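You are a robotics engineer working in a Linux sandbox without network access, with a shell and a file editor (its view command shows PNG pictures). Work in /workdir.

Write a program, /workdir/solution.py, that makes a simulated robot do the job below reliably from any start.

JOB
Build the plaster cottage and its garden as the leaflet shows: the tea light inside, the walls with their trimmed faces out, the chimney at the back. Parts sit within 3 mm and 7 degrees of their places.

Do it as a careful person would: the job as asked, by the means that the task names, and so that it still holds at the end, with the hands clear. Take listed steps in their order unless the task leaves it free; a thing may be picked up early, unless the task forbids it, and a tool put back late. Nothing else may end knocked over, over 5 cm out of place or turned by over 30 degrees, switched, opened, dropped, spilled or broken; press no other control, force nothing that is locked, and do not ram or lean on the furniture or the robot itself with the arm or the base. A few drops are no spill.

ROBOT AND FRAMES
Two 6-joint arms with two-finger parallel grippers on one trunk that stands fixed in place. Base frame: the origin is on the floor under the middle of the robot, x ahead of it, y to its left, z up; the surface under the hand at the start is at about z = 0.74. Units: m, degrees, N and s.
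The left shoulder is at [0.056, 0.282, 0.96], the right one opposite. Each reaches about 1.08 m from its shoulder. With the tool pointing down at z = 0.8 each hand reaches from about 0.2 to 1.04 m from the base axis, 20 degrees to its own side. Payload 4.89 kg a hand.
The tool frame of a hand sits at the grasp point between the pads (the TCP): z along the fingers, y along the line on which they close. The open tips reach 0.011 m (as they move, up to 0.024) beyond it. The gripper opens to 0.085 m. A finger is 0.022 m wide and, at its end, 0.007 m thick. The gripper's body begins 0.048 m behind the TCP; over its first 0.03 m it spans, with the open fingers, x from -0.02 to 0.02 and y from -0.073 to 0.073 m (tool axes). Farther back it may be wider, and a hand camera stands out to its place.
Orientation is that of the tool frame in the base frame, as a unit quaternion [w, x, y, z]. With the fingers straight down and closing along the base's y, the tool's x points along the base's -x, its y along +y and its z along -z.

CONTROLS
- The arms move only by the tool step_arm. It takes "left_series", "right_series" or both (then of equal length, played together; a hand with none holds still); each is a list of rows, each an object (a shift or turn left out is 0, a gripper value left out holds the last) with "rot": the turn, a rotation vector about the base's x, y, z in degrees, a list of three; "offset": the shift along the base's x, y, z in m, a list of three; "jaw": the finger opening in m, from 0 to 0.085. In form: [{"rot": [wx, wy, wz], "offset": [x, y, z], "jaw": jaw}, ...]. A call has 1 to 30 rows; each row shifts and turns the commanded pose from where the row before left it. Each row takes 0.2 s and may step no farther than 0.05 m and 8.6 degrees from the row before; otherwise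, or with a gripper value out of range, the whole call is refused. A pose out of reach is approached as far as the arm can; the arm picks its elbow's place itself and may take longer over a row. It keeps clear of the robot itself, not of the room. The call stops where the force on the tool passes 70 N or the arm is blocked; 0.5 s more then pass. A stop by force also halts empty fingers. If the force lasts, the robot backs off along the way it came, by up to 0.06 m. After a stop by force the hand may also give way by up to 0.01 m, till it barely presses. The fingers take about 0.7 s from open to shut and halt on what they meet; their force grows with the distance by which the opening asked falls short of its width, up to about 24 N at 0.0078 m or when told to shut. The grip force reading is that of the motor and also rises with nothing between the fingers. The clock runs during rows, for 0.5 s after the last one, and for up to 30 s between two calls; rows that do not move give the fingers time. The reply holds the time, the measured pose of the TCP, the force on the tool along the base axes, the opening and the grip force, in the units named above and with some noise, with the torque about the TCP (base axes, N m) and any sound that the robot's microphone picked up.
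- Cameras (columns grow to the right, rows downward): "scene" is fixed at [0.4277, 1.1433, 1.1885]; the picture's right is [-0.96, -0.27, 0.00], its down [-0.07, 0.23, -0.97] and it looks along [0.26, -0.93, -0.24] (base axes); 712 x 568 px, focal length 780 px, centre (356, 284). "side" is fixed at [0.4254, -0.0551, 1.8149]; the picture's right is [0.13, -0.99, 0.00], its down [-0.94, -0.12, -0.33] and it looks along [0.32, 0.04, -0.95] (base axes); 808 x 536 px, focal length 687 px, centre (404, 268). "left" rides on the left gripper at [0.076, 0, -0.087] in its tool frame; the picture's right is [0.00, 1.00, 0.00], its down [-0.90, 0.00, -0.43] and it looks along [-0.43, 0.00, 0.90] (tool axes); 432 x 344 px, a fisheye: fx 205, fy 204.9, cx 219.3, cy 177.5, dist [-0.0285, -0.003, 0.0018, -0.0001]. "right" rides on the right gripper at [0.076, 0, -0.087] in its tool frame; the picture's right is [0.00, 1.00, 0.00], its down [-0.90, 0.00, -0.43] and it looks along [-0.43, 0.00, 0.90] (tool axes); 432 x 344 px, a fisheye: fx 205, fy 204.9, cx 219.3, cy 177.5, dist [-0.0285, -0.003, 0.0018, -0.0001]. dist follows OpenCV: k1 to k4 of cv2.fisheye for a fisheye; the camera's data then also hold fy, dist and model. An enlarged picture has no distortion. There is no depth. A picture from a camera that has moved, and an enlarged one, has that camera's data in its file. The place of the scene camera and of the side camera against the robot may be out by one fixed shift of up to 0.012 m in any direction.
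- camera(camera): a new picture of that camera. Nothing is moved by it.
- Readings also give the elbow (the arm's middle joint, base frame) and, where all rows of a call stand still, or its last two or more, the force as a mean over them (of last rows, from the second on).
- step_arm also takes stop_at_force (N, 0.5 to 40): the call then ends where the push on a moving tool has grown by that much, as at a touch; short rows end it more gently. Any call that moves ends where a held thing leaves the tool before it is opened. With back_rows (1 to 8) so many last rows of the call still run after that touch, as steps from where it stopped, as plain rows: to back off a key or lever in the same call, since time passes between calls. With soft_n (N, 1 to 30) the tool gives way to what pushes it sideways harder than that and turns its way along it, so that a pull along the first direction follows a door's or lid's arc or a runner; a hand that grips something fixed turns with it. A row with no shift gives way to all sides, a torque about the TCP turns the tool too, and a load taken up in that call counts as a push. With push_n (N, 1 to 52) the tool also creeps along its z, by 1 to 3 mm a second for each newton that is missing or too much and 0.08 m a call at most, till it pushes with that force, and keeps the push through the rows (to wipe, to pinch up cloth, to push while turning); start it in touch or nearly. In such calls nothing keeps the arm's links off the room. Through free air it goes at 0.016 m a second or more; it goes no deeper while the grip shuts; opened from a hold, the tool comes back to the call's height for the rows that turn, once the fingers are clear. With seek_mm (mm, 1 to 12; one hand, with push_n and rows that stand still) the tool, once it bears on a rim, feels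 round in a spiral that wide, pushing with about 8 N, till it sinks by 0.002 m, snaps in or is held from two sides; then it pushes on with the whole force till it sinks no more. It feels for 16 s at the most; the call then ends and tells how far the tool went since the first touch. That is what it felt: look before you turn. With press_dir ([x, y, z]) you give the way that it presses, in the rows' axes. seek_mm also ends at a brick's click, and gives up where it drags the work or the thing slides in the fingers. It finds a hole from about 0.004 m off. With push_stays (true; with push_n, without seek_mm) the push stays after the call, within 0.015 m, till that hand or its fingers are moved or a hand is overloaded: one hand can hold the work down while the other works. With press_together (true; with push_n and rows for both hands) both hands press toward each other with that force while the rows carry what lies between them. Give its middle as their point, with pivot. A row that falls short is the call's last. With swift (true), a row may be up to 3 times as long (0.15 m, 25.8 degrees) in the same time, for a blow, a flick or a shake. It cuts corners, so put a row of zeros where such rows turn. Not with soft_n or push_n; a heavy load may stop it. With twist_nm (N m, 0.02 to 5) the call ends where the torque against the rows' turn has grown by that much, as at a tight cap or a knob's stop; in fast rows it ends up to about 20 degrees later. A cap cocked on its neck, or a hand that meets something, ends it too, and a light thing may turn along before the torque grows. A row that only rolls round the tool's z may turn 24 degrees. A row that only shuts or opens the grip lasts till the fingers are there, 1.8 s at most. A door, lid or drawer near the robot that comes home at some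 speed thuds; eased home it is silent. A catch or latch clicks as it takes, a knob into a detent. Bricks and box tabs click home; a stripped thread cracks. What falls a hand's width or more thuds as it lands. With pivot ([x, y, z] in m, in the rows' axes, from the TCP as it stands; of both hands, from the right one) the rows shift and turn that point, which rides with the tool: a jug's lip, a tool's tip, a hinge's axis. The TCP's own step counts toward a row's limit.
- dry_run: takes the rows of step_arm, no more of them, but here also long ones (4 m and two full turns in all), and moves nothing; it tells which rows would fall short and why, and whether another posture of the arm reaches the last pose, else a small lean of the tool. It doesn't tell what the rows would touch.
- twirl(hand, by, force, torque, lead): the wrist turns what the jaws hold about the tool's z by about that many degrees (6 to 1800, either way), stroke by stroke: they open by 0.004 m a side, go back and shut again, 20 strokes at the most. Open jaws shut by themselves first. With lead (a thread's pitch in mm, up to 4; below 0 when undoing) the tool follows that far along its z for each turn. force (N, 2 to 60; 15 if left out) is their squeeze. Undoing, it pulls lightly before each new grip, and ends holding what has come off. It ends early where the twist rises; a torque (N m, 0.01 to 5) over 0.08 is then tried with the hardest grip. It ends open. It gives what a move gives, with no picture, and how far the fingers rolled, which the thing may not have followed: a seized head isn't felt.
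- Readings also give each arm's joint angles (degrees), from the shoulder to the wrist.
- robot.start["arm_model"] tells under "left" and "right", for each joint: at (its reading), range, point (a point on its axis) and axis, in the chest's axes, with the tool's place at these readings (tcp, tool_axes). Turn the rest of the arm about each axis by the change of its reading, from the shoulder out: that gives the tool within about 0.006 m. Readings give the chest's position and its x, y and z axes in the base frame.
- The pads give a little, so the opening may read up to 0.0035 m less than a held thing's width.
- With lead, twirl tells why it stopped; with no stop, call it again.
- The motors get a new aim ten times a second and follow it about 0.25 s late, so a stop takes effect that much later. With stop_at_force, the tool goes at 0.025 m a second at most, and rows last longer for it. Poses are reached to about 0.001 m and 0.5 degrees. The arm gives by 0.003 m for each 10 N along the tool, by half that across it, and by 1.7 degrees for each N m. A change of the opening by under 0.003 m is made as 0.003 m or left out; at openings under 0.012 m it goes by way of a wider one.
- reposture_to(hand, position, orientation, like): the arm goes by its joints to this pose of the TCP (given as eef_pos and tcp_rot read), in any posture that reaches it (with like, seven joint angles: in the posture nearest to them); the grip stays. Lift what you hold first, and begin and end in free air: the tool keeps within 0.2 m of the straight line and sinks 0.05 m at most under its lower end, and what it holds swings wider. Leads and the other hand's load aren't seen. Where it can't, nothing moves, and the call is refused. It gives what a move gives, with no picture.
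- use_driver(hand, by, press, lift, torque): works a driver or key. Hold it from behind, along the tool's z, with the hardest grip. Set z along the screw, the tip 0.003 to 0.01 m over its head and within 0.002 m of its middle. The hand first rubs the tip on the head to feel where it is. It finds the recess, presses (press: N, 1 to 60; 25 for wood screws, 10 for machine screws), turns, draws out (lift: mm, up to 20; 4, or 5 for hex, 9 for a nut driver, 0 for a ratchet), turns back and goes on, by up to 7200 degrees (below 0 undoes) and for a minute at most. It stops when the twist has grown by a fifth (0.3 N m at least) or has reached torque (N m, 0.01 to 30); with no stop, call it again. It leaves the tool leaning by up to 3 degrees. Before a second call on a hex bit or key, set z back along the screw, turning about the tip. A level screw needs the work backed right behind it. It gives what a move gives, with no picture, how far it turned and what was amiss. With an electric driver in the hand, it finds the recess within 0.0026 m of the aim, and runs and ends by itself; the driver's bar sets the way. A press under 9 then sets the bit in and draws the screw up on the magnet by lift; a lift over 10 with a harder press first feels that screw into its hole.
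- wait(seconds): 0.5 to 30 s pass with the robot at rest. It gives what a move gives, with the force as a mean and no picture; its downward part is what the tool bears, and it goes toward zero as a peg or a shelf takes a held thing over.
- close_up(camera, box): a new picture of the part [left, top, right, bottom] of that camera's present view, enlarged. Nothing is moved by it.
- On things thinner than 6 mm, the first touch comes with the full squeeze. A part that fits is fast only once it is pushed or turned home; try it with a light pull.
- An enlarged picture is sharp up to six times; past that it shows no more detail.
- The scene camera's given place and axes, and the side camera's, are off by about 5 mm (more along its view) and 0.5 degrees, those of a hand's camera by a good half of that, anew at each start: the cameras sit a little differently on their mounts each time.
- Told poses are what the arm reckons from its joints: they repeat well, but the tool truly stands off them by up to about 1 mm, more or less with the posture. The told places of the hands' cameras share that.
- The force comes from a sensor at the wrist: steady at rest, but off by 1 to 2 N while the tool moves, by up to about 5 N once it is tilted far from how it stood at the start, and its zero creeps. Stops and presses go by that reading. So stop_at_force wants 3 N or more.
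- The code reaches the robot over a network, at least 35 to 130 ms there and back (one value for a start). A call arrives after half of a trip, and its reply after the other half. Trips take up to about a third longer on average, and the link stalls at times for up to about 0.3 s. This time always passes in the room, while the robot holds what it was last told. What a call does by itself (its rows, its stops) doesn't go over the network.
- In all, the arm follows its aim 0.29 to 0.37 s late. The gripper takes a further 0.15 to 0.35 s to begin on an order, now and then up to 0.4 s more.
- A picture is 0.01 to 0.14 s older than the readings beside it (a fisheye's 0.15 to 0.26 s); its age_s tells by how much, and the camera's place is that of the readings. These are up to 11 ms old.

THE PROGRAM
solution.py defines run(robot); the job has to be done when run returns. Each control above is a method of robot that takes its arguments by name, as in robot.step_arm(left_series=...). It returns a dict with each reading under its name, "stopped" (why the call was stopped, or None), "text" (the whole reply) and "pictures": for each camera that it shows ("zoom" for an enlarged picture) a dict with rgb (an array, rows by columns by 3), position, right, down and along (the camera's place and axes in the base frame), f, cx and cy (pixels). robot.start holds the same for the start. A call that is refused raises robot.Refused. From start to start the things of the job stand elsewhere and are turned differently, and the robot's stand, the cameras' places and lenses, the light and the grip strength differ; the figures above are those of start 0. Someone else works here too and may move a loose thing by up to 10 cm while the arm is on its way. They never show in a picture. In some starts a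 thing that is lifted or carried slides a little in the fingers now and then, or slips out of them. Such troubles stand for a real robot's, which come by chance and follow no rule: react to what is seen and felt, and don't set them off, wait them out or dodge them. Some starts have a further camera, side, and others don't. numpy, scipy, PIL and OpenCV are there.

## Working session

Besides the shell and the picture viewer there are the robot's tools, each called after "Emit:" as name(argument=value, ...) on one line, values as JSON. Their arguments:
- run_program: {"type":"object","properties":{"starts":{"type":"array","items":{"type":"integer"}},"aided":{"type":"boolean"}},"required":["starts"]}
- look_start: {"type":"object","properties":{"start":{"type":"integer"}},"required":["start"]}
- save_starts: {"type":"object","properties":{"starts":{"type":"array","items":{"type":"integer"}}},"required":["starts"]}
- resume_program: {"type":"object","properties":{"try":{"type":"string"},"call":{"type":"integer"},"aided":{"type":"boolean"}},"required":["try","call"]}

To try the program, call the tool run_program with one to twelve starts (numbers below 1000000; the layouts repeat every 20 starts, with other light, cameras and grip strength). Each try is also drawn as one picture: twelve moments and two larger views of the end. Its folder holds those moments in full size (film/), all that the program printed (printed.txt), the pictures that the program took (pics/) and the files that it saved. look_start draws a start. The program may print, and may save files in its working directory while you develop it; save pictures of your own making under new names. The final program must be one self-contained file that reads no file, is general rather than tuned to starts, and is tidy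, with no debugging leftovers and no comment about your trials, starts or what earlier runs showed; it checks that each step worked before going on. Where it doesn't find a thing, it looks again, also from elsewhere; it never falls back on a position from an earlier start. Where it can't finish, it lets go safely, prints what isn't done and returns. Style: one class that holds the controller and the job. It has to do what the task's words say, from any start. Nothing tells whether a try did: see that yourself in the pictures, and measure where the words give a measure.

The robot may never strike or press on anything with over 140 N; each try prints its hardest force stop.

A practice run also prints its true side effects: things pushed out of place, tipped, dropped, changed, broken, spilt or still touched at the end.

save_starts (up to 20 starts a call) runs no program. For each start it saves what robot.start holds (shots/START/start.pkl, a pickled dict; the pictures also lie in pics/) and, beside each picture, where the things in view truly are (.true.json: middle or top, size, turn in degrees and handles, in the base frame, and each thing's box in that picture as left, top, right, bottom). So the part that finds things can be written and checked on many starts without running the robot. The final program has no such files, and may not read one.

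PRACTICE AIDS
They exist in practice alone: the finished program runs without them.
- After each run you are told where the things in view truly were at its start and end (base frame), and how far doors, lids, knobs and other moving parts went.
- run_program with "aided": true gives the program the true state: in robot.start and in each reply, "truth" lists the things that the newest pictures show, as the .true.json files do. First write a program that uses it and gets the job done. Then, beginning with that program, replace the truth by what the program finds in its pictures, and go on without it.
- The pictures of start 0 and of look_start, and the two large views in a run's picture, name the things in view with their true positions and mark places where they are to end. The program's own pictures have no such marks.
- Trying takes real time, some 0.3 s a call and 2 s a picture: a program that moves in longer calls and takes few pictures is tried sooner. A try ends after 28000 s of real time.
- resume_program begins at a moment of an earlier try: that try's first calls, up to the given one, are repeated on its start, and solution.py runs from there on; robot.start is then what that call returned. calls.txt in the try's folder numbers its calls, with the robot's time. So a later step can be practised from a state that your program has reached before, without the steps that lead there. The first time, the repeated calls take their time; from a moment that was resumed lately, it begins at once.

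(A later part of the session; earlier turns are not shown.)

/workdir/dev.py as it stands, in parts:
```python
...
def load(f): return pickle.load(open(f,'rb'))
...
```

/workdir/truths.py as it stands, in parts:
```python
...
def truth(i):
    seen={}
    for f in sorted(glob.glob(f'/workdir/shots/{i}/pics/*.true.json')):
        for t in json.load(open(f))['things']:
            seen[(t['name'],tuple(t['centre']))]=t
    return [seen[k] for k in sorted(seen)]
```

```bash
cd /workdir && cat src/b_models.py && cat src/c_vision.py && cat dev.py
```

```text
# ---------------------------------------------------------------- the kit
# A thing's origin is the middle of its foot. A panel is wide along x and has its trimmed face toward -y;
# the base has its path toward -y, the roof its peg toward +y and the frog its eyes toward +y.

PLATE, FLOOR = 16.0, 8.0
SLOT_SIZES = {"gable": (23, 6), "wall": (19, 6), "fence": (26, 5)}
RIDGE_TOP, ROOF_SEAT, PEG = 71.0, 53.5, 34.0
LEAFLET_LEAN = 30 * DEG
FRONT = np.array([0.0, -1.0, 0.0])

# Each place of the leaflet: kind of part, then x, y, z (mm) and turn (degrees) on the base.
PLACES = {
    "tea light": ("light", 0, 28, FLOOR, 0),
    "back gable": ("heart gable", 0, 68, FLOOR, 180),
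    "front gable": ("door gable", 0, -12, FLOOR, 0),
    "left wall": ("wall", -35, 28, FLOOR, -90),
    "right wall": ("wall", 35, 28, FLOOR, 90),
    "roof": ("roof", 0, 28, ROOF_SEAT, 0),
    "chimney": ("chimney", 0, 28 + PEG, ROOF_SEAT + RIDGE_TOP, 0),
    "left tree": ("tree", -86, 52, FLOOR, 0),
    "right tree": ("tree", 86, 52, FLOOR, 0),
    "frog": ("frog", 77, -22, FLOOR, 0),
    "toadstool": ("toadstool", -80, -22, FLOOR, 0),
    "left fence": ("fence", -52, -70, FLOOR, 0),
    "right fence": ("fence", 52, -70, FLOOR, 0),
}
RACK_SLOTS = [(size, x, y) for size, y in (("gable", 65), ("wall", 0), ("fence", -65)) for x in (56, -56)]


def base_shape():
    slots = [oblong(0, y, 23, 6) for y in (68, -12)] + [oblong(x, 28, 6, 19) for x in (-35, 35)]
    slots += [oblong(x, -70, 26, 5) for x in (-52, 52)]
    holes = slots + [oval(0, 28, 19), oval(-86, 52, 15), oval(86, 52, 15), oval(-80, -22, 12)]
    pond = oval(77, -22, 22)
    stones = [oval(1.5, -29, 10, 6.5), oval(-2.5, -46, 10.5, 7), oval(3, -62, 9, 6), oval(-0.5, -77, 9.5, 6)]
    drawn = [edge for hole in (*holes, pond) for edge in hole_edges(hole, PLATE - 0.5, FLOOR)]
    lawn = np.array([(x, y) for x in np.linspace(-106, 106, 20) for y in np.linspace(-80, 80, 15)])
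    for figure in (*holes, pond, *stones):
        lawn = lawn[outside(hull_planes(post(figure, (-9, 9))), post(lawn, [0])) > 2]
    painted = [("green", spots(post(lawn, [PLATE]), UP)), ("blue", spots(post(oval(77, -22, 17, count=12), [FLOOR]), UP)),
               ("not green", spots(post([figure.mean(axis=0) for figure in (*holes, *stones)], [PLATE - 3]), UP))]
    plate = post(oblong(0, 0, 115, 88, 14), (0, PLATE))
    return make_shape([plate], 3, painted=painted, drawn=drawn)


def rack_shape():
    wood = post([(x, y) for x in np.linspace(-95, 95, 14) for y in np.linspace(-80, 80, 12)], [PLATE])
    return make_shape([post(oblong(0, 0, 100, 85, 4), (0, PLATE))], 3, painted=[("wood", spots(wood, UP))])


def gable_shape(door):
    body = [(-40, 8), (40, 8), (40, 58), (0, 98), (-40, 58)]
    trim = [(-35.3, 12.7), (35.3, 12.7), (35.3, 56), (0, 91.4), (-35.3, 56)]
    if door:
        figure = ("blue", spots(slab(oval(0, 28, 7, 11, 10), [-5]), FRONT))
    else:
        figure = ("red", spots(slab([(s * x, z) for x, z in ((17, 51), (15, 44), (9, 36), (3, 31)) for s in (1, -1)], [-5]), FRONT))
    return make_shape([slab(body, (-5, 5)), box((-22, 22), (-5, 5), (0.3, 8))], 1.5, painted=[figure],
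                      drawn=ring_edges(slab(trim, [-5.1]), FRONT))


def wall_shape():
    shutters = [oblong(x, 33, 5.5, 12) for x in (-18.5, 18.5)]
    blue = slab([(x, z) for x in (-21, -16, 16, 21) for z in (27, 33, 39)], [-5])
    return make_shape([box((-34, 34), (-5, 5), (8, 56)), box((-18, 18), (-5, 5), (0.3, 8))], 1.5,
                      painted=[("blue", spots(blue, FRONT))],
                      drawn=[edge for figure in shutters for edge in ring_edges(slab(figure, [-5.1]), FRONT)])


def fence_shape():
    pickets = [slab([(x - 4.5, 8), (x + 4.5, 8), (x + 4.5, 34), (x, 39), (x - 4.5, 34)], (-4, 4)) for x in range(-26, 27, 13)]
    rails = [box((-26, 26), (-4, 4), (8, 13)), box((-26, 26), (-4, 4), (24, 29)), box((-25, 25), (-4, 4), (0.3, 8))]
    return make_shape(pickets + rails, 1.2, ["grey"] * len(pickets))


def roof_shape():
    slopes = [slab([(0, 52.5), (s * 52.5, 0), (s * 57, 0), (s * 57, 4.3), (0, 61.3)], (-54, 54)) for s in (-1, 1)]
    ridge = box((-11, 11), (-54, 54), (51, RIDGE_TOP))
    peg = box((-5, 5), (PEG - 5, PEG + 5), (RIDGE_TOP, 80))
    return make_shape([*slopes, ridge, peg], 2, ["red", "red", "red", "grey"])


def chimney_shape():
    flue = oblong(0, 0, 6, 6)
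    painted = [("dark", spots(post(oblong(0, 0, 2, 2), [28]), UP)), ("grey", spots(post(oblong(0, 0, 9, 9), [28]), UP))]
    return make_shape([box((-10.5, 10.5), (-10.5, 10.5), (0, 23)), box((-12.5, 12.5), (-12.5, 12.5), (23, 28))], 1,
                      painted=painted, drawn=ring_edges(post(flue, [28]), UP))


def light_shape():
    flame = lathe([(2, 19), (4.2, 23), (4.2, 26), (2.5, 31), (0.6, 35)])
    return make_shape([flame, lathe([(18, 0), (18, 18.8)])], 1.5, ["amber", "grey"])


def tree_shape():
    crown = lathe([(12, 24), (16.5, 30), (16.5, 48), (11.5, 57), (5, 64)])
    return make_shape([crown, lathe([(14, 0), (14, 14)]), lathe([(5, 14), (5, 24)])], 1.5, ["leaf"])


def toadstool_shape():
    cap = lathe([(16, 20), (16, 27), (13, 32.5), (7, 36)])
    return make_shape([cap, lathe([(11, 0), (11, 12), (9, 20)])], 1.5, ["red"])


def frog_shape():
    def cast(outline, middle):
        return np.vstack([post(outline, (0, 8)), post(middle + (outline - middle) * 0.86, [11.3])])

    parts = [(oval(0, -2.8, 19, 11.2), (0, -2.8))] + [(oval(x, 7.3, 6.4, 6.7, 20), (x, 7.3)) for x in (-5.8, 5.8)]
    return make_shape([cast(outline, np.array(middle)) for outline, middle in parts], 1.2, ["lime"] * 3)


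def leaflet_shape():
    """The origin is the middle of the sheet's lower edge."""
    def on_sheet(points, behind=0):
        return carry(pose(turn=(-LEAFLET_LEAN, 0, 0)), slab(points, np.atleast_1d(behind)))

    facing = carry(pose(turn=(-LEAFLET_LEAN, 0, 0)), FRONT)
    lawns = [(x + dx, z) for x, z in ((-150, 222), (-50, 205), (50, 208), (150, 208), (-150, 112), (50, 112), (150, 112),
                                      (-150, 28), (-30, 32), (125, 22)) for dx in (-22, 22)]
    paper = [(x, z) for x in (-195, -100, 0, 100, 195) for z in (150, 165)] + [(x, 50) for x in (-100, 50, 190)]
    return make_shape([on_sheet(oblong(0, 154, 210, 154), (0, 2))], 6,
                      painted=[("pale green", spots(on_sheet(lawns), facing)), ("grey", spots(on_sheet(paper), facing))],
                      drawn=ring_edges(on_sheet(oblong(0, 141, 200, 133)), facing))


SHAPES = {"base": base_shape(), "rack": rack_shape(), "leaflet": leaflet_shape(), "door gable": gable_shape(True),
          "heart gable": gable_shape(False), "wall": wall_shape(), "fence": fence_shape(), "roof": roof_shape(),
          "chimney": chimney_shape(), "light": light_shape(), "tree": tree_shape(), "toadstool": toadstool_shape(),
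          "frog": frog_shape()}


# ---------------------------------------------------------------- the gripper (tool axes)

PAD_HALF = 11 * MM
CAMERA_PLACE = np.array([0.076, 0, -0.087])


def tip_reach(opening):
    """How far the finger tips reach beyond the TCP."""
    return np.sqrt(0.0575 ** 2 - (opening / 2 - 0.0057) ** 2) - 0.033


def gripper_pieces(opening):
    """Convex pieces of the hand at this opening, the two pads first."""
    inner, tip = opening / 2 / MM, tip_reach(opening) / MM
    knuckle = (61 + opening / MM * 0.1, -63 - opening / MM * 0.2)
    outlines = [(11, [(inner, tip), (inner + 7.5, tip), (inner + 7.5, tip - 37.5), (inner, tip - 37.5)]),
                (7.5, [(inner + 7, tip - 6), (inner + 11, tip - 6), (inner + 13.5, tip - 13), (inner + 14, tip - 37), (inner + 7, tip - 37)]),
                (14, [(inner + 2, tip - 37.5), (inner + 15, tip - 35), (inner + 31, tip - 49), (inner + 31, tip - 57), (inner + 2, tip - 57)]),
                (19.5, [(inner + 1, tip - 42), (inner + 13, tip - 42), (20, -78), (7, -78)]),
                (12, [(inner + 31, tip - 49), knuckle, (knuckle[0] - 8, knuckle[1] - 8), (30, -88), (inner + 20, tip - 52)])]
    pieces = [np.array([(x, side * y, z) for y, z in outline for x in (-half, half)])
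              for half, outline in outlines for side in (1, -1)]
    pieces += [np.vstack([box((-20, 20), (-36, 36), [-63]), post(oval(0, 0, 39, count=12), (-85, -150))]),
               post(oval(0, 0, 45, count=12), (-150, -290)), box((-62, -35), (-20, 20), (-115, -68)),
               np.vstack([box((62, 96), (-15, 15), (-112, -78)), box([35], (-6, 6), (-120, -100))])]
    return [piece * MM for piece in pieces]


# ---------------------------------------------------------------- pictures

# Hue (from, to, in degrees) and least saturation of each colour, once the table is made grey.
HUES = {"green": (88, 135, 0.22), "pale green": (60, 140, 0.10), "leaf": (112, 165, 0.30), "lime": (58, 94, 0.45),
        "red": (-22, 19, 0.42), "amber": (22, 58, 0.28), "wood": (18, 66, 0.13), "blue": (185, 240, 0.25)}


def make_view(picture, mount, balance):
    """A picture with its camera's pose; mount corrects the told pose and balance the colour cast."""
    told = np.eye(4)
    told[:3, :3] = Rotation.from_matrix(np.c_[picture["right"], picture["down"], picture["along"]]).as_matrix()
    told[:3, 3] = picture["position"]
    rgb = np.asarray(picture["rgb"], np.float32) * np.asarray(balance, np.float32)
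    tones = cv2.GaussianBlur(rgb @ np.float32([[0.3, 1.0, 0.4], [0.5, -1.0, 0.4], [0.2, 0.0, -0.8]]), (0, 0), 0.8)
    slopes = [cv2.Scharr(tones, cv2.CV_32F, *order, scale=1 / 32) for order in ((1, 0), (0, 1))]
    grain = float(np.median(length(np.dstack(slopes))))
    return Record(rgb=rgb, told=told, camera=told @ mount, slopes=slopes, grain=max(grain, 0.35), masks={},
                  hsv=cv2.cvtColor(cv2.GaussianBlur(rgb, (0, 0), 0.8), cv2.COLOR_RGB2HSV),
                  size=np.array(rgb.shape[1::-1]), focal=np.array([picture["f"], picture.get("fy", picture["f"])]),
                  centre=np.array([picture["cx"], picture["cy"]]) - 0.5,
                  bend=np.array(picture["dist"]) if picture.get("model") == "fisheye" else None)


def bent(angles, bend):
    return angles * np.polyval([*bend[::-1], 1], angles ** 2)


def project(view, points):
    local = carry(invert(view.camera), points)
    if view.bend is None:
        flat = local[..., :2] / np.maximum(local[..., 2:], 1e-4)
    else:
        flat = unit(local[..., :2]) * bent(np.arctan2(length(local[..., :2]), local[..., 2]), view.bend)[..., None]
    return flat * view.focal + view.centre


def rays(view, pixels):
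    flat = (np.asarray(pixels, float) - view.centre) / view.focal
    if view.bend is None:
        angles = np.arctan(length(flat))
    else:
        angles = length(flat)
        for _ in range(8):
            angles = angles + length(flat) - bent(angles, view.bend)
    return np.concatenate([unit(flat) * np.sin(angles)[..., None], np.cos(angles)[..., None]], -1) @ view.camera[:3, :3].T


def on_level(view, pixels, height):
    """Where the rays of the pixels meet a level plane."""
    ways = rays(view, pixels)
    return view.camera[:3, 3] + ways * ((height - view.camera[2, 3]) / np.minimum(ways[..., 2:], -1e-3))


def in_view(view, pixels, border=2):
    return ((pixels > border) & (pixels < view.size - 1 - border)).all(axis=-1)


def read(image, pixels):
    """Values of an image at a table of pixels."""
    return cv2.remap(image, np.asarray(pixels, np.float32), None, cv2.INTER_LINEAR, borderMode=cv2.BORDER_REPLICATE)


def colour_mask(view, colour):
    """From 0 to 1, how well each pixel has the colour."""
    if colour not in view.masks:
        hue, saturation, value = cv2.split(view.hsv)
        if colour == "not green":
            mask = 1 - colour_mask(view, "green")
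        elif colour == "dark":
            mask = np.clip((0.55 - value / cv2.dilate(value, np.ones((3, 3)), iterations=20)) / 0.15, 0, 1)
        elif colour == "grey":
            mask = np.clip((0.30 - saturation) / 0.08, 0, 1) * np.clip((value - 55) / 20, 0, 1)
        else:
            low, high, least = HUES[colour]
            inside = (high - low) / 2 - np.abs(wrap(hue - (low + high) / 2, 360))
            mask = np.clip(inside / 6 + 0.5, 0, 1) * np.clip((saturation / least - 0.75) * 2, 0, 1) * (value > 25)
        view.masks[colour] = mask.astype(np.float32)
    return view.masks[colour]


def covered(eye, points, planes, margin):
    """Which points a convex piece, grown by the margin, hides from the eye."""
    at_point = points @ planes[:, :3].T + planes[:, 3] - margin
    change = (eye - points) @ planes[:, :3].T
    crossing = -at_point / np.where(np.abs(change) < 1e-9, 1e-9, change)
    enter = np.where(change < -1e-9, crossing, 0).max(axis=1)
    leave = np.where(change >= -1e-9, crossing, 1).min(axis=1)
    return enter < np.minimum(leave, 1)


def unhidden(view, points, blockers):
    """Which points are in the picture and behind none of the blockers (pose, planes, margin)."""
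    seen = in_view(view, project(view, points))
    for frame, pieces, margin in blockers:
        back = invert(frame)
        eye, local = carry(back, view.camera[:3, 3]), carry(back, points)
        for planes in pieces:
            seen[seen] = ~covered(eye, local[seen], planes, margin)
    return seen


def colour_score(view, shape, frames, blockers=()):
    """For each pose, how well the shape's colours lie on the picture's: the mean and the worst of them."""
    frames = np.asarray(frames)
    scores = []
    for colour, marks in shape.marks.items():
        points = marks[:, :3] @ frames[:, :3, :3].transpose(0, 2, 1) + frames[:, None, :3, 3]
        normals = marks[:, 3:] @ frames[:, :3, :3].transpose(0, 2, 1)
        pixels = project(view, points)
        seen = ((unit(view.camera[:3, 3] - points) * normals).sum(axis=-1) > 0.15) & in_view(view, pixels)
        if blockers:
            seen &= unhidden(view, points.reshape(-1, 3), blockers).reshape(seen.shape)
        hits = (read(colour_mask(view, colour), pixels) * seen).sum(axis=1)
        scores.append((hits + 0.05) / (seen.sum(axis=1) + 0.1))
    return np.mean(scores, axis=0), np.min(scores, axis=0)


# ---------------------------------------------------------------- fitting a shape to the edges in a picture

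def visible_edges(view, shape, frame, blockers):
    """The shape's edge samples that the view shows: their points, pixels and normals in the picture."""
    toward = unit(carry(invert(frame), view.camera[:3, 3]) - shape.points)
    first, second = (toward * shape.first).sum(axis=1), (toward * shape.second).sum(axis=1)
    chosen = np.flatnonzero(np.where(shape.outline_only, first * second < 0, np.maximum(first, second) > 0.03))
    own = [(frame, shape.planes, -0.1 * MM)] if len(shape.planes) > 1 else []
    chosen = chosen[unhidden(view, carry(frame, shape.points[chosen]), [*own, *blockers])]
    points = carry(frame, shape.points[chosen])
    pixels = project(view, points)
    along = project(view, points + shape.directions[chosen] @ frame[:3, :3].T * MM) - pixels
    scale = view.focal[0] * MM / length(points - view.camera[:3, 3])
    keep = length(along) > 0.25 * scale
    return points[keep], pixels[keep], unit(along[keep])[:, ::-1] * [1, -1]


def edge_peaks(view, pixels, normals, reach):
    """Offsets and strengths (0 to 1) of the picture's edges along each normal, one column for each pixel step."""
    steps = np.arange(-reach - 3, reach + 4)
    at = pixels[:, None] + steps[None, :, None] * normals[:, None]
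    beside = normals[:, None, ::-1] * [1.5, -1.5]
    dx, dy = (sum(read(slope, at + k * beside) for k in (-1, 0, 1)) / 3 for slope in view.slopes)
    nx, ny = normals[:, None, :1], normals[:, None, 1:]
    across, along = length(dx * nx + dy * ny), length(dy * nx - dx * ny)
    before, here, after = across[:, 2:-4], across[:, 3:-3], across[:, 4:-2]
    sharp = here - np.minimum(across[:, :-6], across[:, 6:]) - view.grain
    peak = (here >= before) & (here > after) & (here > 2 * along[:, 3:-3]) & (sharp > 0) & in_view(view, at[:, 3:-3])
    offsets = steps[3:-3] + 0.5 * (before - after) / np.minimum(before - 2 * here + after, -1e-6) * peak
    return offsets, np.where(peak, sharp / (np.abs(sharp) + 3 * view.grain), 0)


def motion(view, points, pixels, normals, pivot):
    """Pixels by which each edge sample moves across its edge, for each shift and turn in the pivot's axes."""
    axes = pivot[:3, :3].T
    ways = [np.broadcast_to(axis, points.shape) for axis in axes] + [np.cross(axis, points - pivot[:3, 3]) for axis in axes]
    return np.stack([((project(view, points + 1e-5 * way) - pixels) * normals).sum(axis=1) / 1e-5 for way in ways], axis=1)


def nearest_peaks(offsets, strengths, expected, width):
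    """For each sample the offset of its likeliest edge, and a weight that fades with the distance."""
    weights = strengths * np.exp(-0.5 * ((offsets - expected[:, None]) / width) ** 2)
    best = weights.argmax(axis=1)[:, None]
    return np.take_along_axis(offsets, best, 1)[:, 0], np.take_along_axis(weights, best, 1)[:, 0]


def best_guess(offsets, strengths, moves, spans):
    """Of many changes within the spans, the one that lays most samples on edges."""
    count = min(5000, 25 ** len(spans))
    guesses = np.random.default_rng(0).uniform(-1, 1, (count, len(spans))) * spans
    guesses[0] = 0
    width = max(1.0, 0.7 * float(np.sqrt(((moves * spans) ** 2).sum(axis=1).mean())) / count ** (1 / len(spans)))
    reach = offsets.shape[1] // 2
    worth = np.zeros_like(strengths)
    for step in range(-int(2.5 * width) - 1, int(2.5 * width) + 2):
        worth = np.maximum(worth, np.roll(strengths, step, axis=1) * np.exp(-0.5 * (step / width) ** 2))
    columns = np.clip(np.rint(guesses @ moves.T).astype(int) + reach, 0, 2 * reach)
    scores = worth[np.arange(len(moves)), columns].mean(axis=1) * (1 - 0.03 * ((guesses / spans) ** 2).mean(axis=1))
    return guesses[scores.argmax()], width


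def fit(view, shape, start, spans, blockers=(), pivot=None):
    """The pose near start at which the shape's edges lie on the picture's.

    spans gives how far it may shift and turn along the pivot's axes (upright through the shape if left out);
    a span of 0 locks that freedom. share tells how much of the visible edge was found.
    """
    spans = np.array(spans, float)
    free = spans > 0
    pivot = pose(carry(start, shape.middle)) if pivot is None else pivot
    change = np.zeros(6)
    found = Record(pose=start, share=0.0, count=0, change=change)
    for scope in (1, 0.3, 0, 0):
        points, pixels, normals = visible_edges(view, shape, found.pose, blockers)
        if len(points) < 12:
            return Record(pose=start, share=0.0, count=0, change=np.zeros(6))
        moves = motion(view, points, pixels, normals, pivot @ pose(change[:3]))[:, free]
        reach = int(min(80, np.percentile(np.abs(moves) @ spans[free], 90) * scope)) + 4
        offsets, strengths = edge_peaks(view, pixels, normals, reach)
        step, width = best_guess(offsets, strengths, moves, spans[free] * scope) if scope else (np.zeros(free.sum()), 1.0)
        prior = np.diag((2 / spans[free]) ** 2)
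        for width in (1.5 * width, width, max(0.9, width / 2), max(0.9, width / 2)):
            target, weights = nearest_peaks(offsets, strengths, moves @ step, width)
            step = np.linalg.solve((moves.T * weights) @ moves + prior, (moves.T * weights) @ target - prior @ change[free])
        change[free] += step
        target, weights = nearest_peaks(offsets, strengths, moves @ step, 1.5)
        found = Record(pose=pivot @ pose(change[:3], change[3:]) @ invert(pivot) @ start, change=change,
                       share=float(np.minimum(weights / 0.5, 1).mean()), count=len(points))
    return found


def calibrate(views, shape, frame, mount, table, blockers):
    """The camera's true seat on its hand, and the shape's pose, from several views of it standing on the table."""
    prior = np.diag(1 / np.array([3 * MM] * 3 + [0.4 * DEG] * 3 + [0.05, 0.05, 1.0 * MM, 0.05 * DEG, 0.05 * DEG, 0.2]) ** 2)
    sightings = []
    for view, hiding in zip(views, blockers):
        view.camera = view.told @ mount
        seen = fit(view, shape, frame, [9 * MM, 9 * MM, 5 * MM, 0, 0, 2 * DEG], hiding).pose
        seen = fit(view, shape, seen, [1.5 * MM, 1.5 * MM, 3 * MM, DEG, DEG, DEG / 2], hiding)
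        if seen.share > 0.4:
            points, pixels, normals = visible_edges(view, shape, seen.pose, hiding)
            target, weights = nearest_peaks(*edge_peaks(view, pixels, normals, 4), np.zeros(len(points)), 1.0)
            sightings.append((view, carry(invert(seen.pose), points), pixels + normals * target[:, None], normals, weights))
    for _ in range(4 if sightings else 0):
        known = np.r_[mount[:3, 3], turn_between(np.eye(4), mount), 0, 0, frame[2, 3] - table, np.cross(UP, frame[:3, 2])[:2], 0]
        matrix, side = prior.copy(), -prior @ known
        for view, local, goal, normals, weights in sightings:
            view.camera = view.told @ mount
            points = carry(frame, local)
            pixels = project(view, points)
            moves = np.c_[-motion(view, points, pixels, normals, view.camera), motion(view, points, pixels, normals, pose(frame[:3, 3]))]
            weights = weights * 150 / weights.sum()
            matrix += (moves.T * weights) @ moves
            side += (moves.T * weights) @ ((goal - pixels) * normals).sum(axis=1)
        step = np.linalg.solve(matrix, side)
        mount = mount @ pose(step[:3], step[3:6])
        frame = pose(frame[:3, 3] + step[6:9], step[9:]) @ pose(-frame[:3, 3]) @ frame
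    return mount, frame, len(sightings)
import glob,pickle,time,importlib,sys,os
os.chdir('/workdir')
open('cottage.py','w').write(''.join(open(f).read() for f in sorted(glob.glob('src/[a-y]_*.py'))))
from cottage import *
np.set_printoptions(precision=2,suppress=True,linewidth=180)
def load(f): return pickle.load(open(f,'rb'))
def overlay(view,shape,T,blockers=(),k=2):
    im=cv2.resize(np.clip(view.rgb,0,255).astype(np.uint8),None,fx=k,fy=k,interpolation=cv2.INTER_CUBIC)
    P,px,n=visible_edges(view,shape,T,blockers)
    if len(P):
      t,w=nearest_peaks(*edge_peaks(view,px,n,4),np.zeros(len(P)),1.5)
      for (u,v),ww in zip(px,w): cv2.circle(im,(int(((u+.5)*k-.5)*16),int(((v+.5)*k-.5)*16)),16,(0,255,255) if ww>.25 else (255,0,255),-1,cv2.LINE_AA,4)
    return im
def show(ims,cols,w=None,name='m.png'):
    if w: ims=[cv2.resize(i,(w,w*i.shape[0]//i.shape[1]),interpolation=cv2.INTER_AREA) for i in ims]
    H=max(i.shape[0] for i in ims); W=max(i.shape[1] for i in ims); ims=[np.pad(i,((0,H-i.shape[0]),(0,W-i.shape[1]),(0,0))) for i in ims]
    while len(ims)%cols: ims.append(ims[0]*0)
    cv2.imwrite(name,np.vstack([np.hstack(ims[r:r+cols]) for r in range(0,len(ims),cols)])[...,::-1])
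def desc(T): return np.r_[T[:3,3]*1000,np.cross(UP,T[:3,2])[:2]/DEG,heading(T)/DEG]
```

```bash
cd /workdir && cat explib.py rect.py truths.py mont.py t1.py t2.py; ls runs/004_start0 runs/006_start0 runs/005_start0; cat shots/0/*.true.json | head -c 1500
```

```text
import numpy as np, cv2, pickle
from scipy.spatial.transform import Rotation as Rot
def quat(q): return Rot.from_quat([q[1],q[2],q[3],q[0]])
DOWN=Rot.from_matrix([[-1,0,0],[0,1,0],[0,0,-1]])
def ori(yaw,pitch=0): return Rot.from_euler('z',yaw,degrees=True)*Rot.from_euler('y',-pitch,degrees=True)*DOWN
class X:
    def __init__(s,robot): s.r=robot; s.st=robot.start; s.truth=robot.start.get('truth'); s.n=0
    def pose(s,h): return np.array(s.st[h+'_eef_pos']),quat(s.st[h+'_tcp_rot'])
    def go(s,h,p,R=None,jaw=None,step=0.045,**kw):
        p0,R0=s.pose(h); R=R0 if R is None else R
        d=np.array(p)-p0; w=np.degrees((R*R0.inv()).as_rotvec())
        n=int(max(1,np.ceil(np.linalg.norm(d)/step),np.ceil(np.linalg.norm(w)/8.4)))
        row={'offset':list(d/n),'rot':list(w/n)}
        if jaw is not None: row['jaw']=jaw
        while n>0:
            s.st=s.r.step_arm(**{h+'_series':[row]*min(n,30)},**kw); n-=30
        p1,R1=s.pose(h)
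        if s.st['stopped'] or kw or np.linalg.norm(p1-p)>0.002: print('go',h,np.round(p,4),'err mm',np.round((p1-p)*1000,1),'deg',np.round(np.degrees((R1*R.inv()).as_rotvec()),2),s.st['stopped'],s.st[h+'_force'],s.st[h+'_gripper_width'],s.st[h+'_grip_force'],s.st['t'])
        return s.st
    def jaw(s,h,j):
        s.st=s.r.step_arm(**{h+'_series':[{'jaw':j}]})
        print('jaw',j,s.st[h+'_gripper_width'],s.st[h+'_grip_force'],s.st[h+'_force'],s.st['t'])
    def save(s,r,key,name,h=None):
        p=dict(r['pictures'][key]); p['truth']=r.get('truth')
        if h: p['tcp']=s.st[h+'_eef_pos']; p['q']=s.st[h+'_tcp_rot']; p['jaw']=s.st[h+'_gripper_width']
        cv2.imwrite(name+'.png',p['rgb'][:,:,::-1]); pickle.dump(p,open(name+'.pkl','wb')); return p
    def pic(s,h,name): return s.save(s.r.camera(camera=h),h,name,h if h in('left','right') else None)
    def zoom(s,h,box,name): return s.save(s.r.close_up(camera=h,box=[int(b) for b in box]),'zoom',name,h if h in('left','right') else None)
def project(p,P):
    P=np.atleast_2d(P)-p['position']; x=P@p['right']; y=P@p['down']; z=P@p['along']
    if p.get('model')=='fisheye':
        r=np.hypot(x,y); t=np.arctan2(r,z); k=p['dist']; td=t*(1+k[0]*t**2+k[1]*t**4+k[2]*t**6+k[3]*t**8); sc=td/np.maximum(r,1e-9)
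        return np.c_[p['f']*x*sc+p['cx'],p['fy']*y*sc+p['cy']]
    return np.c_[p['f']*x/z+p['cx'],p['f']*y/z+p['cy']]
def ray(p,uv):
    uv=np.atleast_2d(uv).astype(float); x=(uv[:,0]-p['cx'])/p['f']; y=(uv[:,1]-p['cy'])/p.get('fy',p['f'])
    if p.get('model')=='fisheye':
        td=np.hypot(x,y); t=td.copy(); k=p['dist']
        for _ in range(10): t=td/(1+k[0]*t**2+k[1]*t**4+k[2]*t**6+k[3]*t**8)
        s=np.sin(t)/np.maximum(td,1e-9); d=np.c_[x*s,y*s,np.cos(t)]
    else: d=np.c_[x,y,np.ones(len(x))]
    d=d@np.array([p['right'],p['down'],p['along']]); return d/np.linalg.norm(d,axis=1)[:,None]
CAMP=np.array([0.076,0,-0.087]); CAMA=np.array([-0.43,0,0.903])
def look(x,h,P,yaw,pitch,dist,size,name,off=0):
    """camera aimed at P (turned 'off' degrees towards the fingers), zoom on it"""
    R=ori(yaw,pitch); a=np.radians(25.4+off); d=np.array([-np.sin(a),0,np.cos(a)])
    x.go(h,np.array(P)-R.apply(CAMP+d*dist),R)
    x.st=x.r.wait(seconds=0.5)
    v=177.5+205*np.radians(off); r=205*np.arctan(size/2/dist)
    return x.zoom(h,[219.3-r,v-r,219.3+r,v+r],name)
def thing(x,name,k=0): return [t for t in x.truth if t['name']==name][k]
from explib import *
def load(f): return pickle.load(open(f,'rb'))
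def rectify(p,O,U,V,ur,vr,res):
    us=np.arange(ur[0],ur[1],res); vs=np.arange(vr[1],vr[0],-res)
    G=np.array(O)+us[None,:,None]*np.array(U)+vs[:,None,None]*np.array(V)
    uv=project(p,G.reshape(-1,3)).reshape(len(vs),len(us),2).astype(np.float32)-0.5
    return cv2.remap(p['rgb'],uv[...,0],uv[...,1],cv2.INTER_CUBIC),us,vs
def grid(im,us,vs,step=0.01):
    im=im.copy(); res=us[1]-us[0]
    for u in np.arange(np.ceil(us[0]/step)*step,us[-1],step):
        c=int(round((u-us[0])/res)); im[:,c]=im[:,c]*0.6+np.array([100,100,0]); cv2.putText(im,'%d'%round(u*1000),(c+1,10),0,0.35,(255,255,0),1)
    for v in np.arange(np.ceil(vs[-1]/step)*step,vs[0],step):
        r=int(round((vs[0]-v)/res)); im[r]=im[r]*0.6+np.array([100,100,0]); cv2.putText(im,'%d'%round(v*1000),(1,r-1),0,0.35,(255,255,0),1)
    return im
import pickle, json, glob, numpy as np
def truth(i):
    seen={}
    for f in sorted(glob.glob(f'/workdir/shots/{i}/pics/*.true.json')):
        for t in json.load(open(f))['things']:
            seen[(t['name'],tuple(t['centre']))]=t
    return [seen[k] for k in sorted(seen)]
import sys,cv2,numpy as np,glob
out,cols,w=sys.argv[1],int(sys.argv[2]),int(sys.argv[3]); fs=sys.argv[4:]
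rot=out.startswith('R')
ims=[]
for f in fs:
    im=cv2.imread(f)
    if rot: im=im[::-1,::-1].copy()
    h=int(round(im.shape[0]*w/im.shape[1])); im=cv2.resize(im,(w,h),interpolation=cv2.INTER_AREA if w<im.shape[1] else cv2.INTER_CUBIC)
    cv2.putText(im,f.split('/')[-1][:-4],(3,12),0,0.45,(0,0,0),3);cv2.putText(im,f.split('/')[-1][:-4],(3,12),0,0.45,(0,255,255),1); ims.append(im)
H=max(i.shape[0] for i in ims); ims=[np.pad(i,((0,H-i.shape[0]),(0,0),(0,0))) for i in ims]
while len(ims)%cols: ims.append(ims[0]*0)
cv2.imwrite('/workdir/m.png',np.vstack([np.hstack(ims[r:r+cols]) for r in range(0,len(ims),cols)]))
from dev import *
t=time.time()
V=[make_view(load(f'runs/004_start0/b{i:02d}.pkl'),np.eye(4),[1,1,1]) for i in range(18)]
S=SHAPES['base']; T=upright(.825,-.091,.74,-87*DEG)
for sub in ([0,1,2,3,5,6,7],[0,2,6],[0,2,6,9,10],range(13)):
    m,F,n=calibrate([V[i] for i in sub],S,T,np.eye(4),0.74,[()]*18); print(n,m[:3,3]*1000,turn_between(np.eye(4),m)/DEG,desc(F),time.time()-t)
pickle.dump((m,F),open('cal0.pkl','wb'))
for v in V:
    v.camera=v.told@m; r=fit(v,S,F,[3*MM,3*MM,0,0,0,DEG]); r6=fit(v,S,F,[3*MM,3*MM,3*MM,DEG,DEG,DEG]); print(desc(r.pose)-desc(F),round(r.share,2),r.count,desc(r6.pose)-desc(F))
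show([overlay(V[i],S,fit(V[i],S,F,[3*MM,3*MM,0,0,0,DEG]).pose) for i in (0,13,14,15)],2)
from dev import *
from scipy.optimize import least_squares
V=[make_view(load(f'runs/004_start0/b{i:02d}.pkl'),np.eye(4),[1,1,1]) for i in range(18)]
T=upright(.825,-.091,.74,-87*DEG)
m,F,n=calibrate(V,SHAPES['base'],T,np.eye(4),0.74,[()]*18); print(n,m[:3,3]*1000,turn_between(np.eye(4),m)/DEG,desc(F))
feats={'g0':['r',0,68,23.8,6.8],'g1':['r',0,-12,23.8,6.8],'w0':['r',-35,28,6.8,19.8],'w1':['r',35,28,6.8,19.8],'f0':['r',-52,-70,26.8,5.8],'f1':['r',52,-70,26.8,5.8],
'li':['o',0,28,19.8,19.8],'t0':['o',-86,52,15.8,15.8],'t1':['o',86,52,15.8,15.8],'td':['o',-80,-22,12.8,12.8],'po':['o',78,-22,22.5,22.5],
's0':['o',1.5,-29,10,6.5],'s1':['o',-2.5,-46,10.5,7],'s2':['o',3,-62,9,6],'s3':['o',-.5,-77,9.5,6],'pl':['p',0,0,115,88]}
def pts(k,a):
    if k=='o': o=oval(*a,count=48)
    else:
        x,y,hx,hy=a; c=20 if k=='p' else 1.5; t=np.linspace(-1,1,14 if k=='r' else 40)
        return np.r_[np.c_[x+t*(hx-c),0*t+y-hy],np.c_[x+t*(hx-c),0*t+y+hy],np.c_[0*t+x-hx,y+t*(hy-c)],np.c_[0*t+x+hx,y+t*(hy-c)]],np.repeat([[1,0],[1,0],[0,1],[0,1]],len(t),0)
    return o,unit(np.roll(o,-1,0)-np.roll(o,1,0))
names=list(feats); A=np.array([feats[k][1:] for k in names],float)
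def allp(A):
    r=[pts(feats[k][0],a) for k,a in zip(names,A)]; P=np.vstack([x[0] for x in r]); D=np.vstack([x[1] for x in r])
    return np.c_[P,0*P[:,0]+16]*MM,np.c_[D,0*D[:,0]]
for it in range(3):
    P,D=allp(A); obs=[]
    for v in V:
        v.camera=v.told@m; px=project(v,carry(F,P)); n=unit(project(v,carry(F,P+D*MM))-px)[:,::-1]*[1,-1]
        t,w=nearest_peaks(*edge_peaks(v,px,n,5),np.zeros(len(P)),2.0 if it==0 else 1.3); w*=in_view(v,px,8)
        obs.append((px+n*t[:,None],n,np.sqrt(w)))
    def un(x): return m@pose(x[:3]*MM,x[3:6]*DEG),pose([0,0,x[8]*MM])@F@upright(x[6]*MM,x[7]*MM,0,x[9]*DEG),A+x[10:].reshape(-1,4)
    def res(x):
        mm,FF,AA=un(x); P,_=allp(AA); W=carry(FF,P); r=[]
        for v,(g,n,w) in zip(V,obs): v.camera=v.told@mm; r.append(((project(v,W)-g)*n).sum(1)*w)
        return np.r_[np.concatenate(r),100*AA[-1,:2],100*(AA[4,1]-AA[5,1]),100*(AA[7,1]-AA[8,1])]
    s=least_squares(res,np.zeros(10+A.size),loss='soft_l1',f_scale=.5); m,F,A=un(s.x)
    print(m[:3,3]*1000,turn_between(np.eye(4),m)/DEG,desc(F),np.sqrt(np.mean(s.fun**2)))
for k,a in zip(names,A): print(k,a)
pickle.dump((m,F),open('cal0.pkl','wb'))
runs/004_start0:
b00.pkl
b00.png
b01.pkl
b01.png
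b02.pkl
b02.png
b03.pkl
b03.png
b04.pkl
b04.png
b05.pkl
b05.png
b06.pkl
b06.png
b07.pkl
b07.png
b08.pkl
b08.png
b09.pkl
b09.png
b10.pkl
b10.png
b11.pkl
b11.png
b12.pkl
b12.png
b13.pkl
b13.png
b14.pkl
b14.png
b15.pkl
b15.png
b16.pkl
b16.png
b17.pkl
b17.png
calls.txt
f000.pkl
f000.png
f010.pkl
f010.png
f025.pkl
f025.png
f040.pkl
f040.png
f060.pkl
f060.png
f085.pkl
f085.png
film
film.png
h_door0.pkl
h_door0.png
h_door1.pkl
h_door1.png
h_door2.pkl
h_door2.png
h_heart0.pkl
h_heart0.png
h_heart1.pkl
h_heart1.png
h_heart2.pkl
h_heart2.png
h_picket0.pkl
h_picket0.png
h_picket1.pkl
h_picket1.png
h_picket2.pkl
h_picket2.png
h_window0.pkl
h_window0.png
h_window1.pkl
h_window1.png
h_window2.pkl
h_window2.png
p_chimney0.pkl
p_chimney0.png
p_chimney1.pkl
p_chimney1.png
p_chimney2.pkl
p_chimney2.png
p_frog0.pkl
p_frog0.png
p_frog1.pkl
p_frog1.png
p_frog2.pkl
p_frog2.png
p_frog3.pkl
p_frog3.png
p_light0.pkl
p_light0.png
p_light1.pkl
p_light1.png
p_light2.pkl
p_light2.png
p_light3.pkl
p_light3.png
p_roof0.pkl
p_roof0.png
p_roof1.pkl
p_roof1.png
p_roof2.pkl
p_roof2.png
p_roof3.pkl
p_roof3.png
p_toadstool0.pkl
p_toadstool0.png
p_toadstool1.pkl
p_toadstool1.png
p_toadstool2.pkl
p_toadstool2.png
p_toadstool3.pkl
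p_toadstool3.png
p_tree0.pkl
p_tree0.png
p_tree1.pkl
p_tree1.png
p_tree2.pkl
p_tree2.png
p_tree3.pkl
p_tree3.png
pics
printed.txt
r0.pkl
r0.png
r1.pkl
r1.png
r2.pkl
r2.png
r3.pkl
r3.png
r4.pkl
r4.png
s_door.pkl
s_door.png
s_heart.pkl
s_heart.png
s_picket.pkl
s_picket.png
s_window.pkl
s_window.png
solution.py
t_door0.pkl
t_door0.png
t_door1.pkl
t_door1.png
t_door2.pkl
t_door2.png
t_heart0.pkl
t_heart0.png
t_heart1.pkl
t_heart1.png
t_heart2.pkl
t_heart2.png
t_picket0.pkl
t_picket0.png
t_picket1.pkl
t_picket1.png
t_picket2.pkl
t_picket2.png
t_window0.pkl
t_window0.png
t_window1.pkl
t_window1.png
t_window2.pkl
t_window2.png

runs/005_start0:
L0.pkl
L0.png
calls.txt
film
film.png
g0.pkl
g0.png
g1.pkl
g1.png
k_chimney.pkl
k_chimney.png
k_frog.pkl
k_frog.png
k_light.pkl
k_light.png
k_roof.pkl
k_roof.png
k_toadstool.pkl
k_toadstool.png
k_tree.pkl
k_tree.png
pics
printed.txt
solution.py
v_chimney0.pkl
v_chimney0.png
v_chimney1.pkl
v_chimney1.png
v_chimney2.pkl
v_chimney2.png
v_frog0.pkl
v_frog0.png
v_frog1.pkl
v_frog1.png
v_frog2.pkl
v_frog2.png
v_light0.pkl
v_light0.png
v_light1.pkl
v_light1.png
v_roof0.pkl
v_roof0.png
v_roof1.pkl
v_roof1.png
v_roof2.pkl
v_roof2.png
v_toadstool0.pkl
v_toadstool0.png
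v_toadstool1.pkl
v_toadstool1.png
v_tree0.pkl
v_tree0.png
v_tree1.pkl
v_tree1.png
wall0.pkl
wall0.png

runs/006_start0:
L0.pkl
L0.png
calls.txt
film
film.png
k_chimney.pkl
k_chimney.png
k_frog.pkl
k_frog.png
k_light.pkl
k_light.png
k_roof.pkl
k_roof.png
k_toadstool.pkl
k_toadstool.png
k_tree.pkl
k_tree.png
pics
printed.txt
solution.py
v_chimney0.pkl
v_chimney0.png
v_chimney1.pkl
v_chimney1.png
v_chimney2.pkl
v_chimney2.png
v_frog0.pkl
v_frog0.png
v_frog1.pkl
v_frog1.png
v_frog2.pkl
v_frog2.png
v_light0.pkl
v_light0.png
v_light1.pkl
v_light1.png
v_roof0.pkl
v_roof0.png
v_roof1.pkl
v_roof1.png
v_roof2.pkl
v_roof2.png
v_toadstool0.pkl
v_toadstool0.png
v_toadstool1.pkl
v_toadstool1.png
v_tree0.pkl
v_tree0.png
v_tree1.pkl
v_tree1.pngcat: 'shots/0/*.true.json': No such file or directory
```

View /workdir/start0/pics/000_side.png

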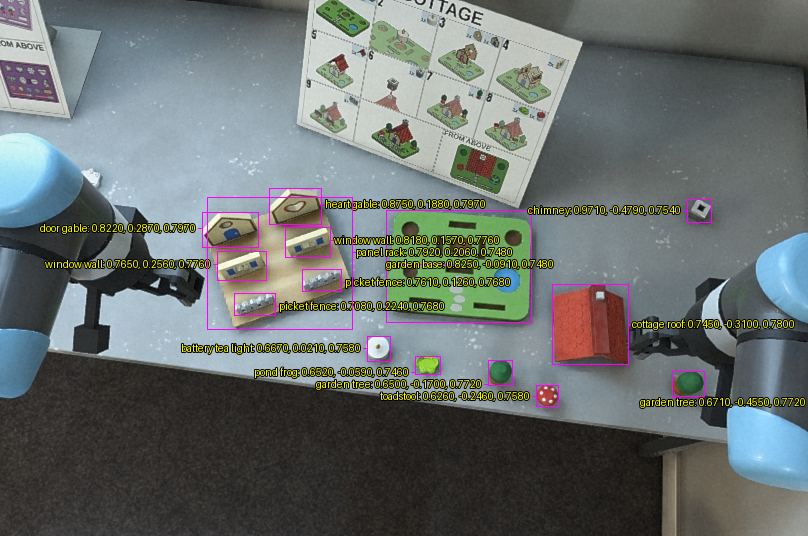

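View /workdir/start0/pics/000_scene.png

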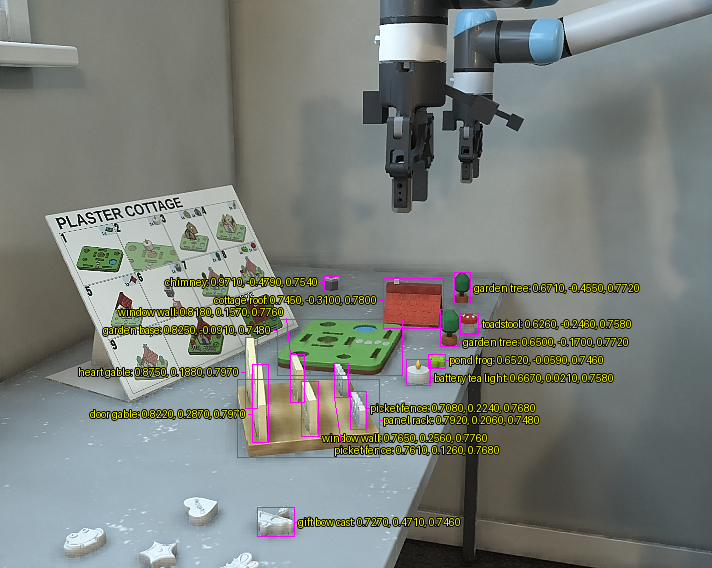

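```bash
cd /workdir && python3 -c "
from truths import *
import json
t=truth(0)
print([x for x in t if x['name']=='leaflet'])
short={'garden base':'B','panel rack':'R','cottage roof':'roof','chimney':'ch','battery tea light':'li','garden tree':'tr','toadstool':'td','pond frog':'fr','leaflet':'L'}
for i in range(20):
    s=''
    for k in short:
        for x in truth(i):
            if x['name']==k: s+=' %s(%d,%d,%d)'%(short[k],x['centre'][0]*1000,x['centre'][1]*1000,x.get('turn',x.get('yaw',0)))
    print(i,s)
print(t[0])
"; ls shots/0 shots/0/pics; python3 - <<'E'
import pickle
s=pickle.load(open('/workdir/shots/0/start.pkl','rb'))
for k,v in s.items():
    if k not in('pictures','text'): print(k,v)
E
```

```text
[]
0  B(825,-91,-87) R(792,206,-61) roof(745,-310,-84) ch(971,-479,64) li(667,21,-141) tr(650,-170,34) tr(671,-455,-132) td(626,-246,-36) fr(652,-59,97)
1  B(868,-186,96) roof(876,-421,4) ch(946,-525,-87) li(712,-134,-131) tr(734,-359,-173) tr(763,-523,166) td(682,-63,-173) fr(725,-292,75)
2  B(756,-179,-76) R(668,91,-80) roof(687,-580,108) ch(820,-482,11) li(595,-108,-57) tr(886,-520,89) tr(939,-513,78) td(894,-449,-104) fr(598,-220,-32)
3  B(764,-179,89) R(661,149,-108) roof(778,-434,-62) ch(947,-576,87) li(584,-174,173) tr(584,-436,-5) tr(658,-544,121) td(540,-380,-143) fr(626,-43,62)
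4  B(836,-141,-93) R(801,170,-105) roof(749,-543,109) ch(869,-319,-176) li(651,68,-4) tr(680,-43,-15) tr(811,-336,23) td(680,-301,-163) fr(856,-403,93)
5  B(875,-189,-93) R(767,74,-84) roof(829,-416,35) ch(1014,-517,-43) li(735,-226,-119) tr(613,-345,-149) tr(863,-618,-65) td(676,-366,-84) fr(646,-453,68)
6  B(725,-13,-2) roof(717,-272,-132) ch(805,-154,63) li(564,94,42) tr(536,-331,139) tr(592,-482,83) td(608,190,-73) fr(574,-154,106)
7  B(794,-128,-83) R(803,221,-86) roof(836,-545,93) ch(857,-397,24) li(573,51,-57) tr(724,-425,149) tr(850,-286,87) td(652,-98,113) fr(646,-341,-159)
8  B(799,-120,-86) R(808,126,-87) roof(860,-563,58) ch(855,-286,106) li(607,-48,-62) tr(698,-340,40) tr(728,-525,78) td(665,-22,-94) fr(657,-155,180)
9  B(731,-111,1) R(708,197,-95) roof(695,-492,-143) ch(887,-463,-172) li(548,-39,23) tr(738,-283,-131) tr(818,-260,94) td(563,-154,103) fr(570,-214,-89)
10  B(834,-211,-90) R(824,108,-104) roof(700,-410,-2) ch(844,-403,-58) li(649,-261,170) tr(624,-535,-122) tr(740,-544,-69) td(638,58,94) fr(581,-271,95)
11  B(820,-218,-86) R(791,49,-121) roof(767,-477,-22) ch(720,-647,-120) li(683,-226,104) tr(598,-610,-60) tr(911,-675,-177) td(619,99,100) fr(602,-190,-174)
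12  B(825,-122,-89) R(801,149,-70) roof(986,-615,168) ch(978,-432,175) li(671,-156,124) tr(880,-303,-10) tr(901,-489,-160) td(956,-9,135) fr(848,-405,142)
13  B(788,-72,118) R(689,239,-72) roof(952,-312,-160) ch(778,-362,-14) li(609,11,-51) tr(611,-272,170) tr(632,-349,-79) td(586,-170,50) fr(780,-256,63)
14  B(856,-244,-86) R(834,66,-110) roof(854,-567,-180) ch(877,-722,-4) li(651,-266,174) tr(943,-399,79) tr(1039,-421,-152) td(655,-400,93) fr(674,-510,148)
15  B(820,-72,-87) R(796,199,-102) roof(854,-277,-163) ch(953,-407,46) li(673,-37,57) tr(656,-119,-59) tr(687,-243,179) td(652,81,45) fr(735,-356,45)
16  B(776,-105,-90) R(709,162,-101) roof(774,-398,-43) ch(798,-524,135) li(615,5,95) tr(595,-447,-100) tr(699,-279,-81) td(648,-333,-95) fr(571,-118,-40)
17  B(692,-237,-84) R(601,108,-77) roof(563,-642,95) ch(812,-428,-158) li(541,-162,-104) tr(671,-577,15) tr(742,-449,39) td(528,-293,159) fr(644,-455,-170)
18  B(758,-100,89) R(646,202,-115) roof(691,-331,118) ch(750,-468,136) li(571,15,-150) tr(568,-487,141) tr(785,-589,81) td(579,-74,153) fr(568,-169,-161)
19  B(774,-200,-10) R(723,151,-99) roof(826,-554,-105) ch(900,-426,93) li(688,-41,-118) tr(720,-345,11) tr(846,-378,-152) td(600,-389,82) fr(852,-7,16)
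{'name': 'battery tea light', 'centre': [0.667, 0.021, 0.758], 'size': [0.036, 0.036, 0.035], 'yaw': -141.0, 'tilt': 0, 'foot_top_z': [0.74, 0.775], 'box': [367, 336, 390, 361]}
shots/0:
pics
start.pkl

shots/0/pics:
000_left.json
000_left.png
000_left.true.json
000_right.json
000_right.png
000_right.true.json
000_scene.json
000_scene.png
000_scene.true.json
000_side.json
000_side.png
000_side.true.json
stopped None
t 0.0
left_eef_pos [0.6299, 0.2695, 1.0644]
left_tcp_rot [0.0, 0.0, 1.0, 0.0]
left_force [0.0, 0.0, 0.0]
left_torque [0.0, 0.0, 0.0]
left_gripper_width 0.0852
left_grip_force 0.1
left_joint angles [1.6, 12.0, 0.0, 88.2, 100.2, 90.0, 1.6]
left_elbow [0.148, 0.4102, 1.3761]
right_eef_pos [0.6472, -0.3505, 1.0233]
right_tcp_rot [0.0, 0.0, 1.0, 0.0]
right_force [0.0, 0.0, 0.0]
right_torque [0.0, 0.0, 0.0]
right_gripper_width 0.0852
right_grip_force 0.1
right_joint angles [-6.3, 13.5, 0.0, 92.5, 106.0, 90.0, -6.3]
right_elbow [0.1588, -0.4239, 1.3731]
chest position [-0.0001, -0.0001, 0.9599]
chest axes [[1.0, -0.0002, 0.0], [0.0002, 1.0, 0.0], [0.0, 0.0, 1.0]]
arm_model {'left': {'at': [1.64, 11.97, 0.0, 88.24, 100.2, 90.02, 1.63], 'range': [[-170.0, 170.0], [-95.0, 112.0], [0.0, 0.0], [2.0, 164.0], [-66.0, 273.0], [-170.0, 170.0], [-175.0, 175.0]], 'point': [[0.06, 0.42, 0.0], [0.0561, 0.2821, 0.0], [0.0561, 0.2821, 0.0], [0.1479, 0.4105, 0.4158], [0.5335, 0.3994, 0.3463], [0.5299, 0.2725, 0.3463], [0.6298, 0.2697, 0.2463]], 'axis': [[0.0, 0.0, -1.0], [0.0286, 0.9996, 0.0], [0.0, 0.0, 0.0], [0.0286, 0.9996, 0.0], [-0.0286, -0.9996, 0.0], [0.9996, -0.0286, -0.0001], [0.0001, -0.0004, 1.0]], 'slides': [False, False, False, False, False, False, False], 'tcp': [0.6298, 0.2697, 0.1043], 'tool_axes': [[-1.0, 0.0002, 0.0001], [0.0002, 1.0, 0.0004], [-0.0001, 0.0004, -1.0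]]}, 'right': {'at': [-6.34, 13.48, 0.0, 92.48, 105.95, 90.0, -6.35], 'range': [[-170.0, 170.0], [-95.0, 112.0], [0.0, 0.0], [2.0, 164.0], [-66.0, 273.0], [-170.0, 170.0], [-175.0, 175.0]], 'point': [[0.06, -0.42, 0.0], [0.0752, -0.2828, 0.0], [0.0752, -0.2828, 0.0], [0.1592, -0.424, 0.4133], [0.5338, -0.4656, 0.3055], [0.5479, -0.3394, 0.3055], [0.6472, -0.3504, 0.2055]], 'axis': [[0.0, 0.0, 1.0], [0.1104, 0.9939, 0.0], [0.0, 0.0, 0.0], [0.1104, 0.9939, 0.0], [-0.1104, -0.9939, 0.0], [-0.9939, 0.1104, 0.0001], [-0.0001, 0.0, -1.0]], 'slides': [False, False, False, False, False, False, False], 'tcp': [0.6472, -0.3504, 0.0635], 'tool_axes': [[-1.0, -0.0001, 0.0001], [-0.0001, 1.0, 0.0], [-0.0001, 0.0, -1.0]]}}
```

```bash
cd /workdir && python3 -c "
import glob,cv2,numpy as np
fs=[sorted(glob.glob(f'shots/{i}/pics/*side.png')) for i in range(20)]
print([len(f) for f in fs]); print(glob.glob('shots/3/pics/*'))
"; ls runs/003_start0 runs/002_start0
```

```text
[1, 1, 1, 1, 1, 1, 1, 1, 1, 1, 1, 1, 1, 1, 1, 1, 1, 1, 1, 1]
['shots/3/pics/000_scene.png', 'shots/3/pics/000_left.json', 'shots/3/pics/000_left.png', 'shots/3/pics/000_side.true.json', 'shots/3/pics/000_scene.json', 'shots/3/pics/000_scene.true.json', 'shots/3/pics/000_right.true.json', 'shots/3/pics/000_right.png', 'shots/3/pics/000_left.true.json', 'shots/3/pics/000_side.json', 'shots/3/pics/000_right.json', 'shots/3/pics/000_side.png']
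runs/002_start0:
calls.txt
film
film.png
pics
printed.txt
solution.py
x_base_side.pkl
x_base_side.png
x_leaf_scene.pkl
x_leaf_scene.png
x_leaf_side.pkl
x_leaf_side.png
x_left.pkl
x_left.png
x_parts_scene.pkl
x_parts_scene.png
x_rack_scene.pkl
x_rack_scene.png
x_rack_side.pkl
x_rack_side.png
x_right.pkl
x_right.png
x_right2.pkl
x_right2.png
x_right_full.pkl
x_right_full.png

runs/003_start0:
calls.txt
film
film.png
pics
printed.txt
solution.py
x_full.pkl
x_full.png
x_l00.pkl
x_l00.png
x_l01.pkl
x_l01.png
x_l02.pkl
x_l02.png
x_l03.pkl
x_l03.png
x_l04.pkl
x_l04.png
x_l05.pkl
x_l05.png
x_l06.pkl
x_l06.png
x_l07.pkl
x_l07.png
x_l08.pkl
x_l08.png
x_l09.pkl
x_l09.png
x_l10.pkl
x_l10.png
x_l11.pkl
x_l11.png
x_z.pkl
x_z.png
```

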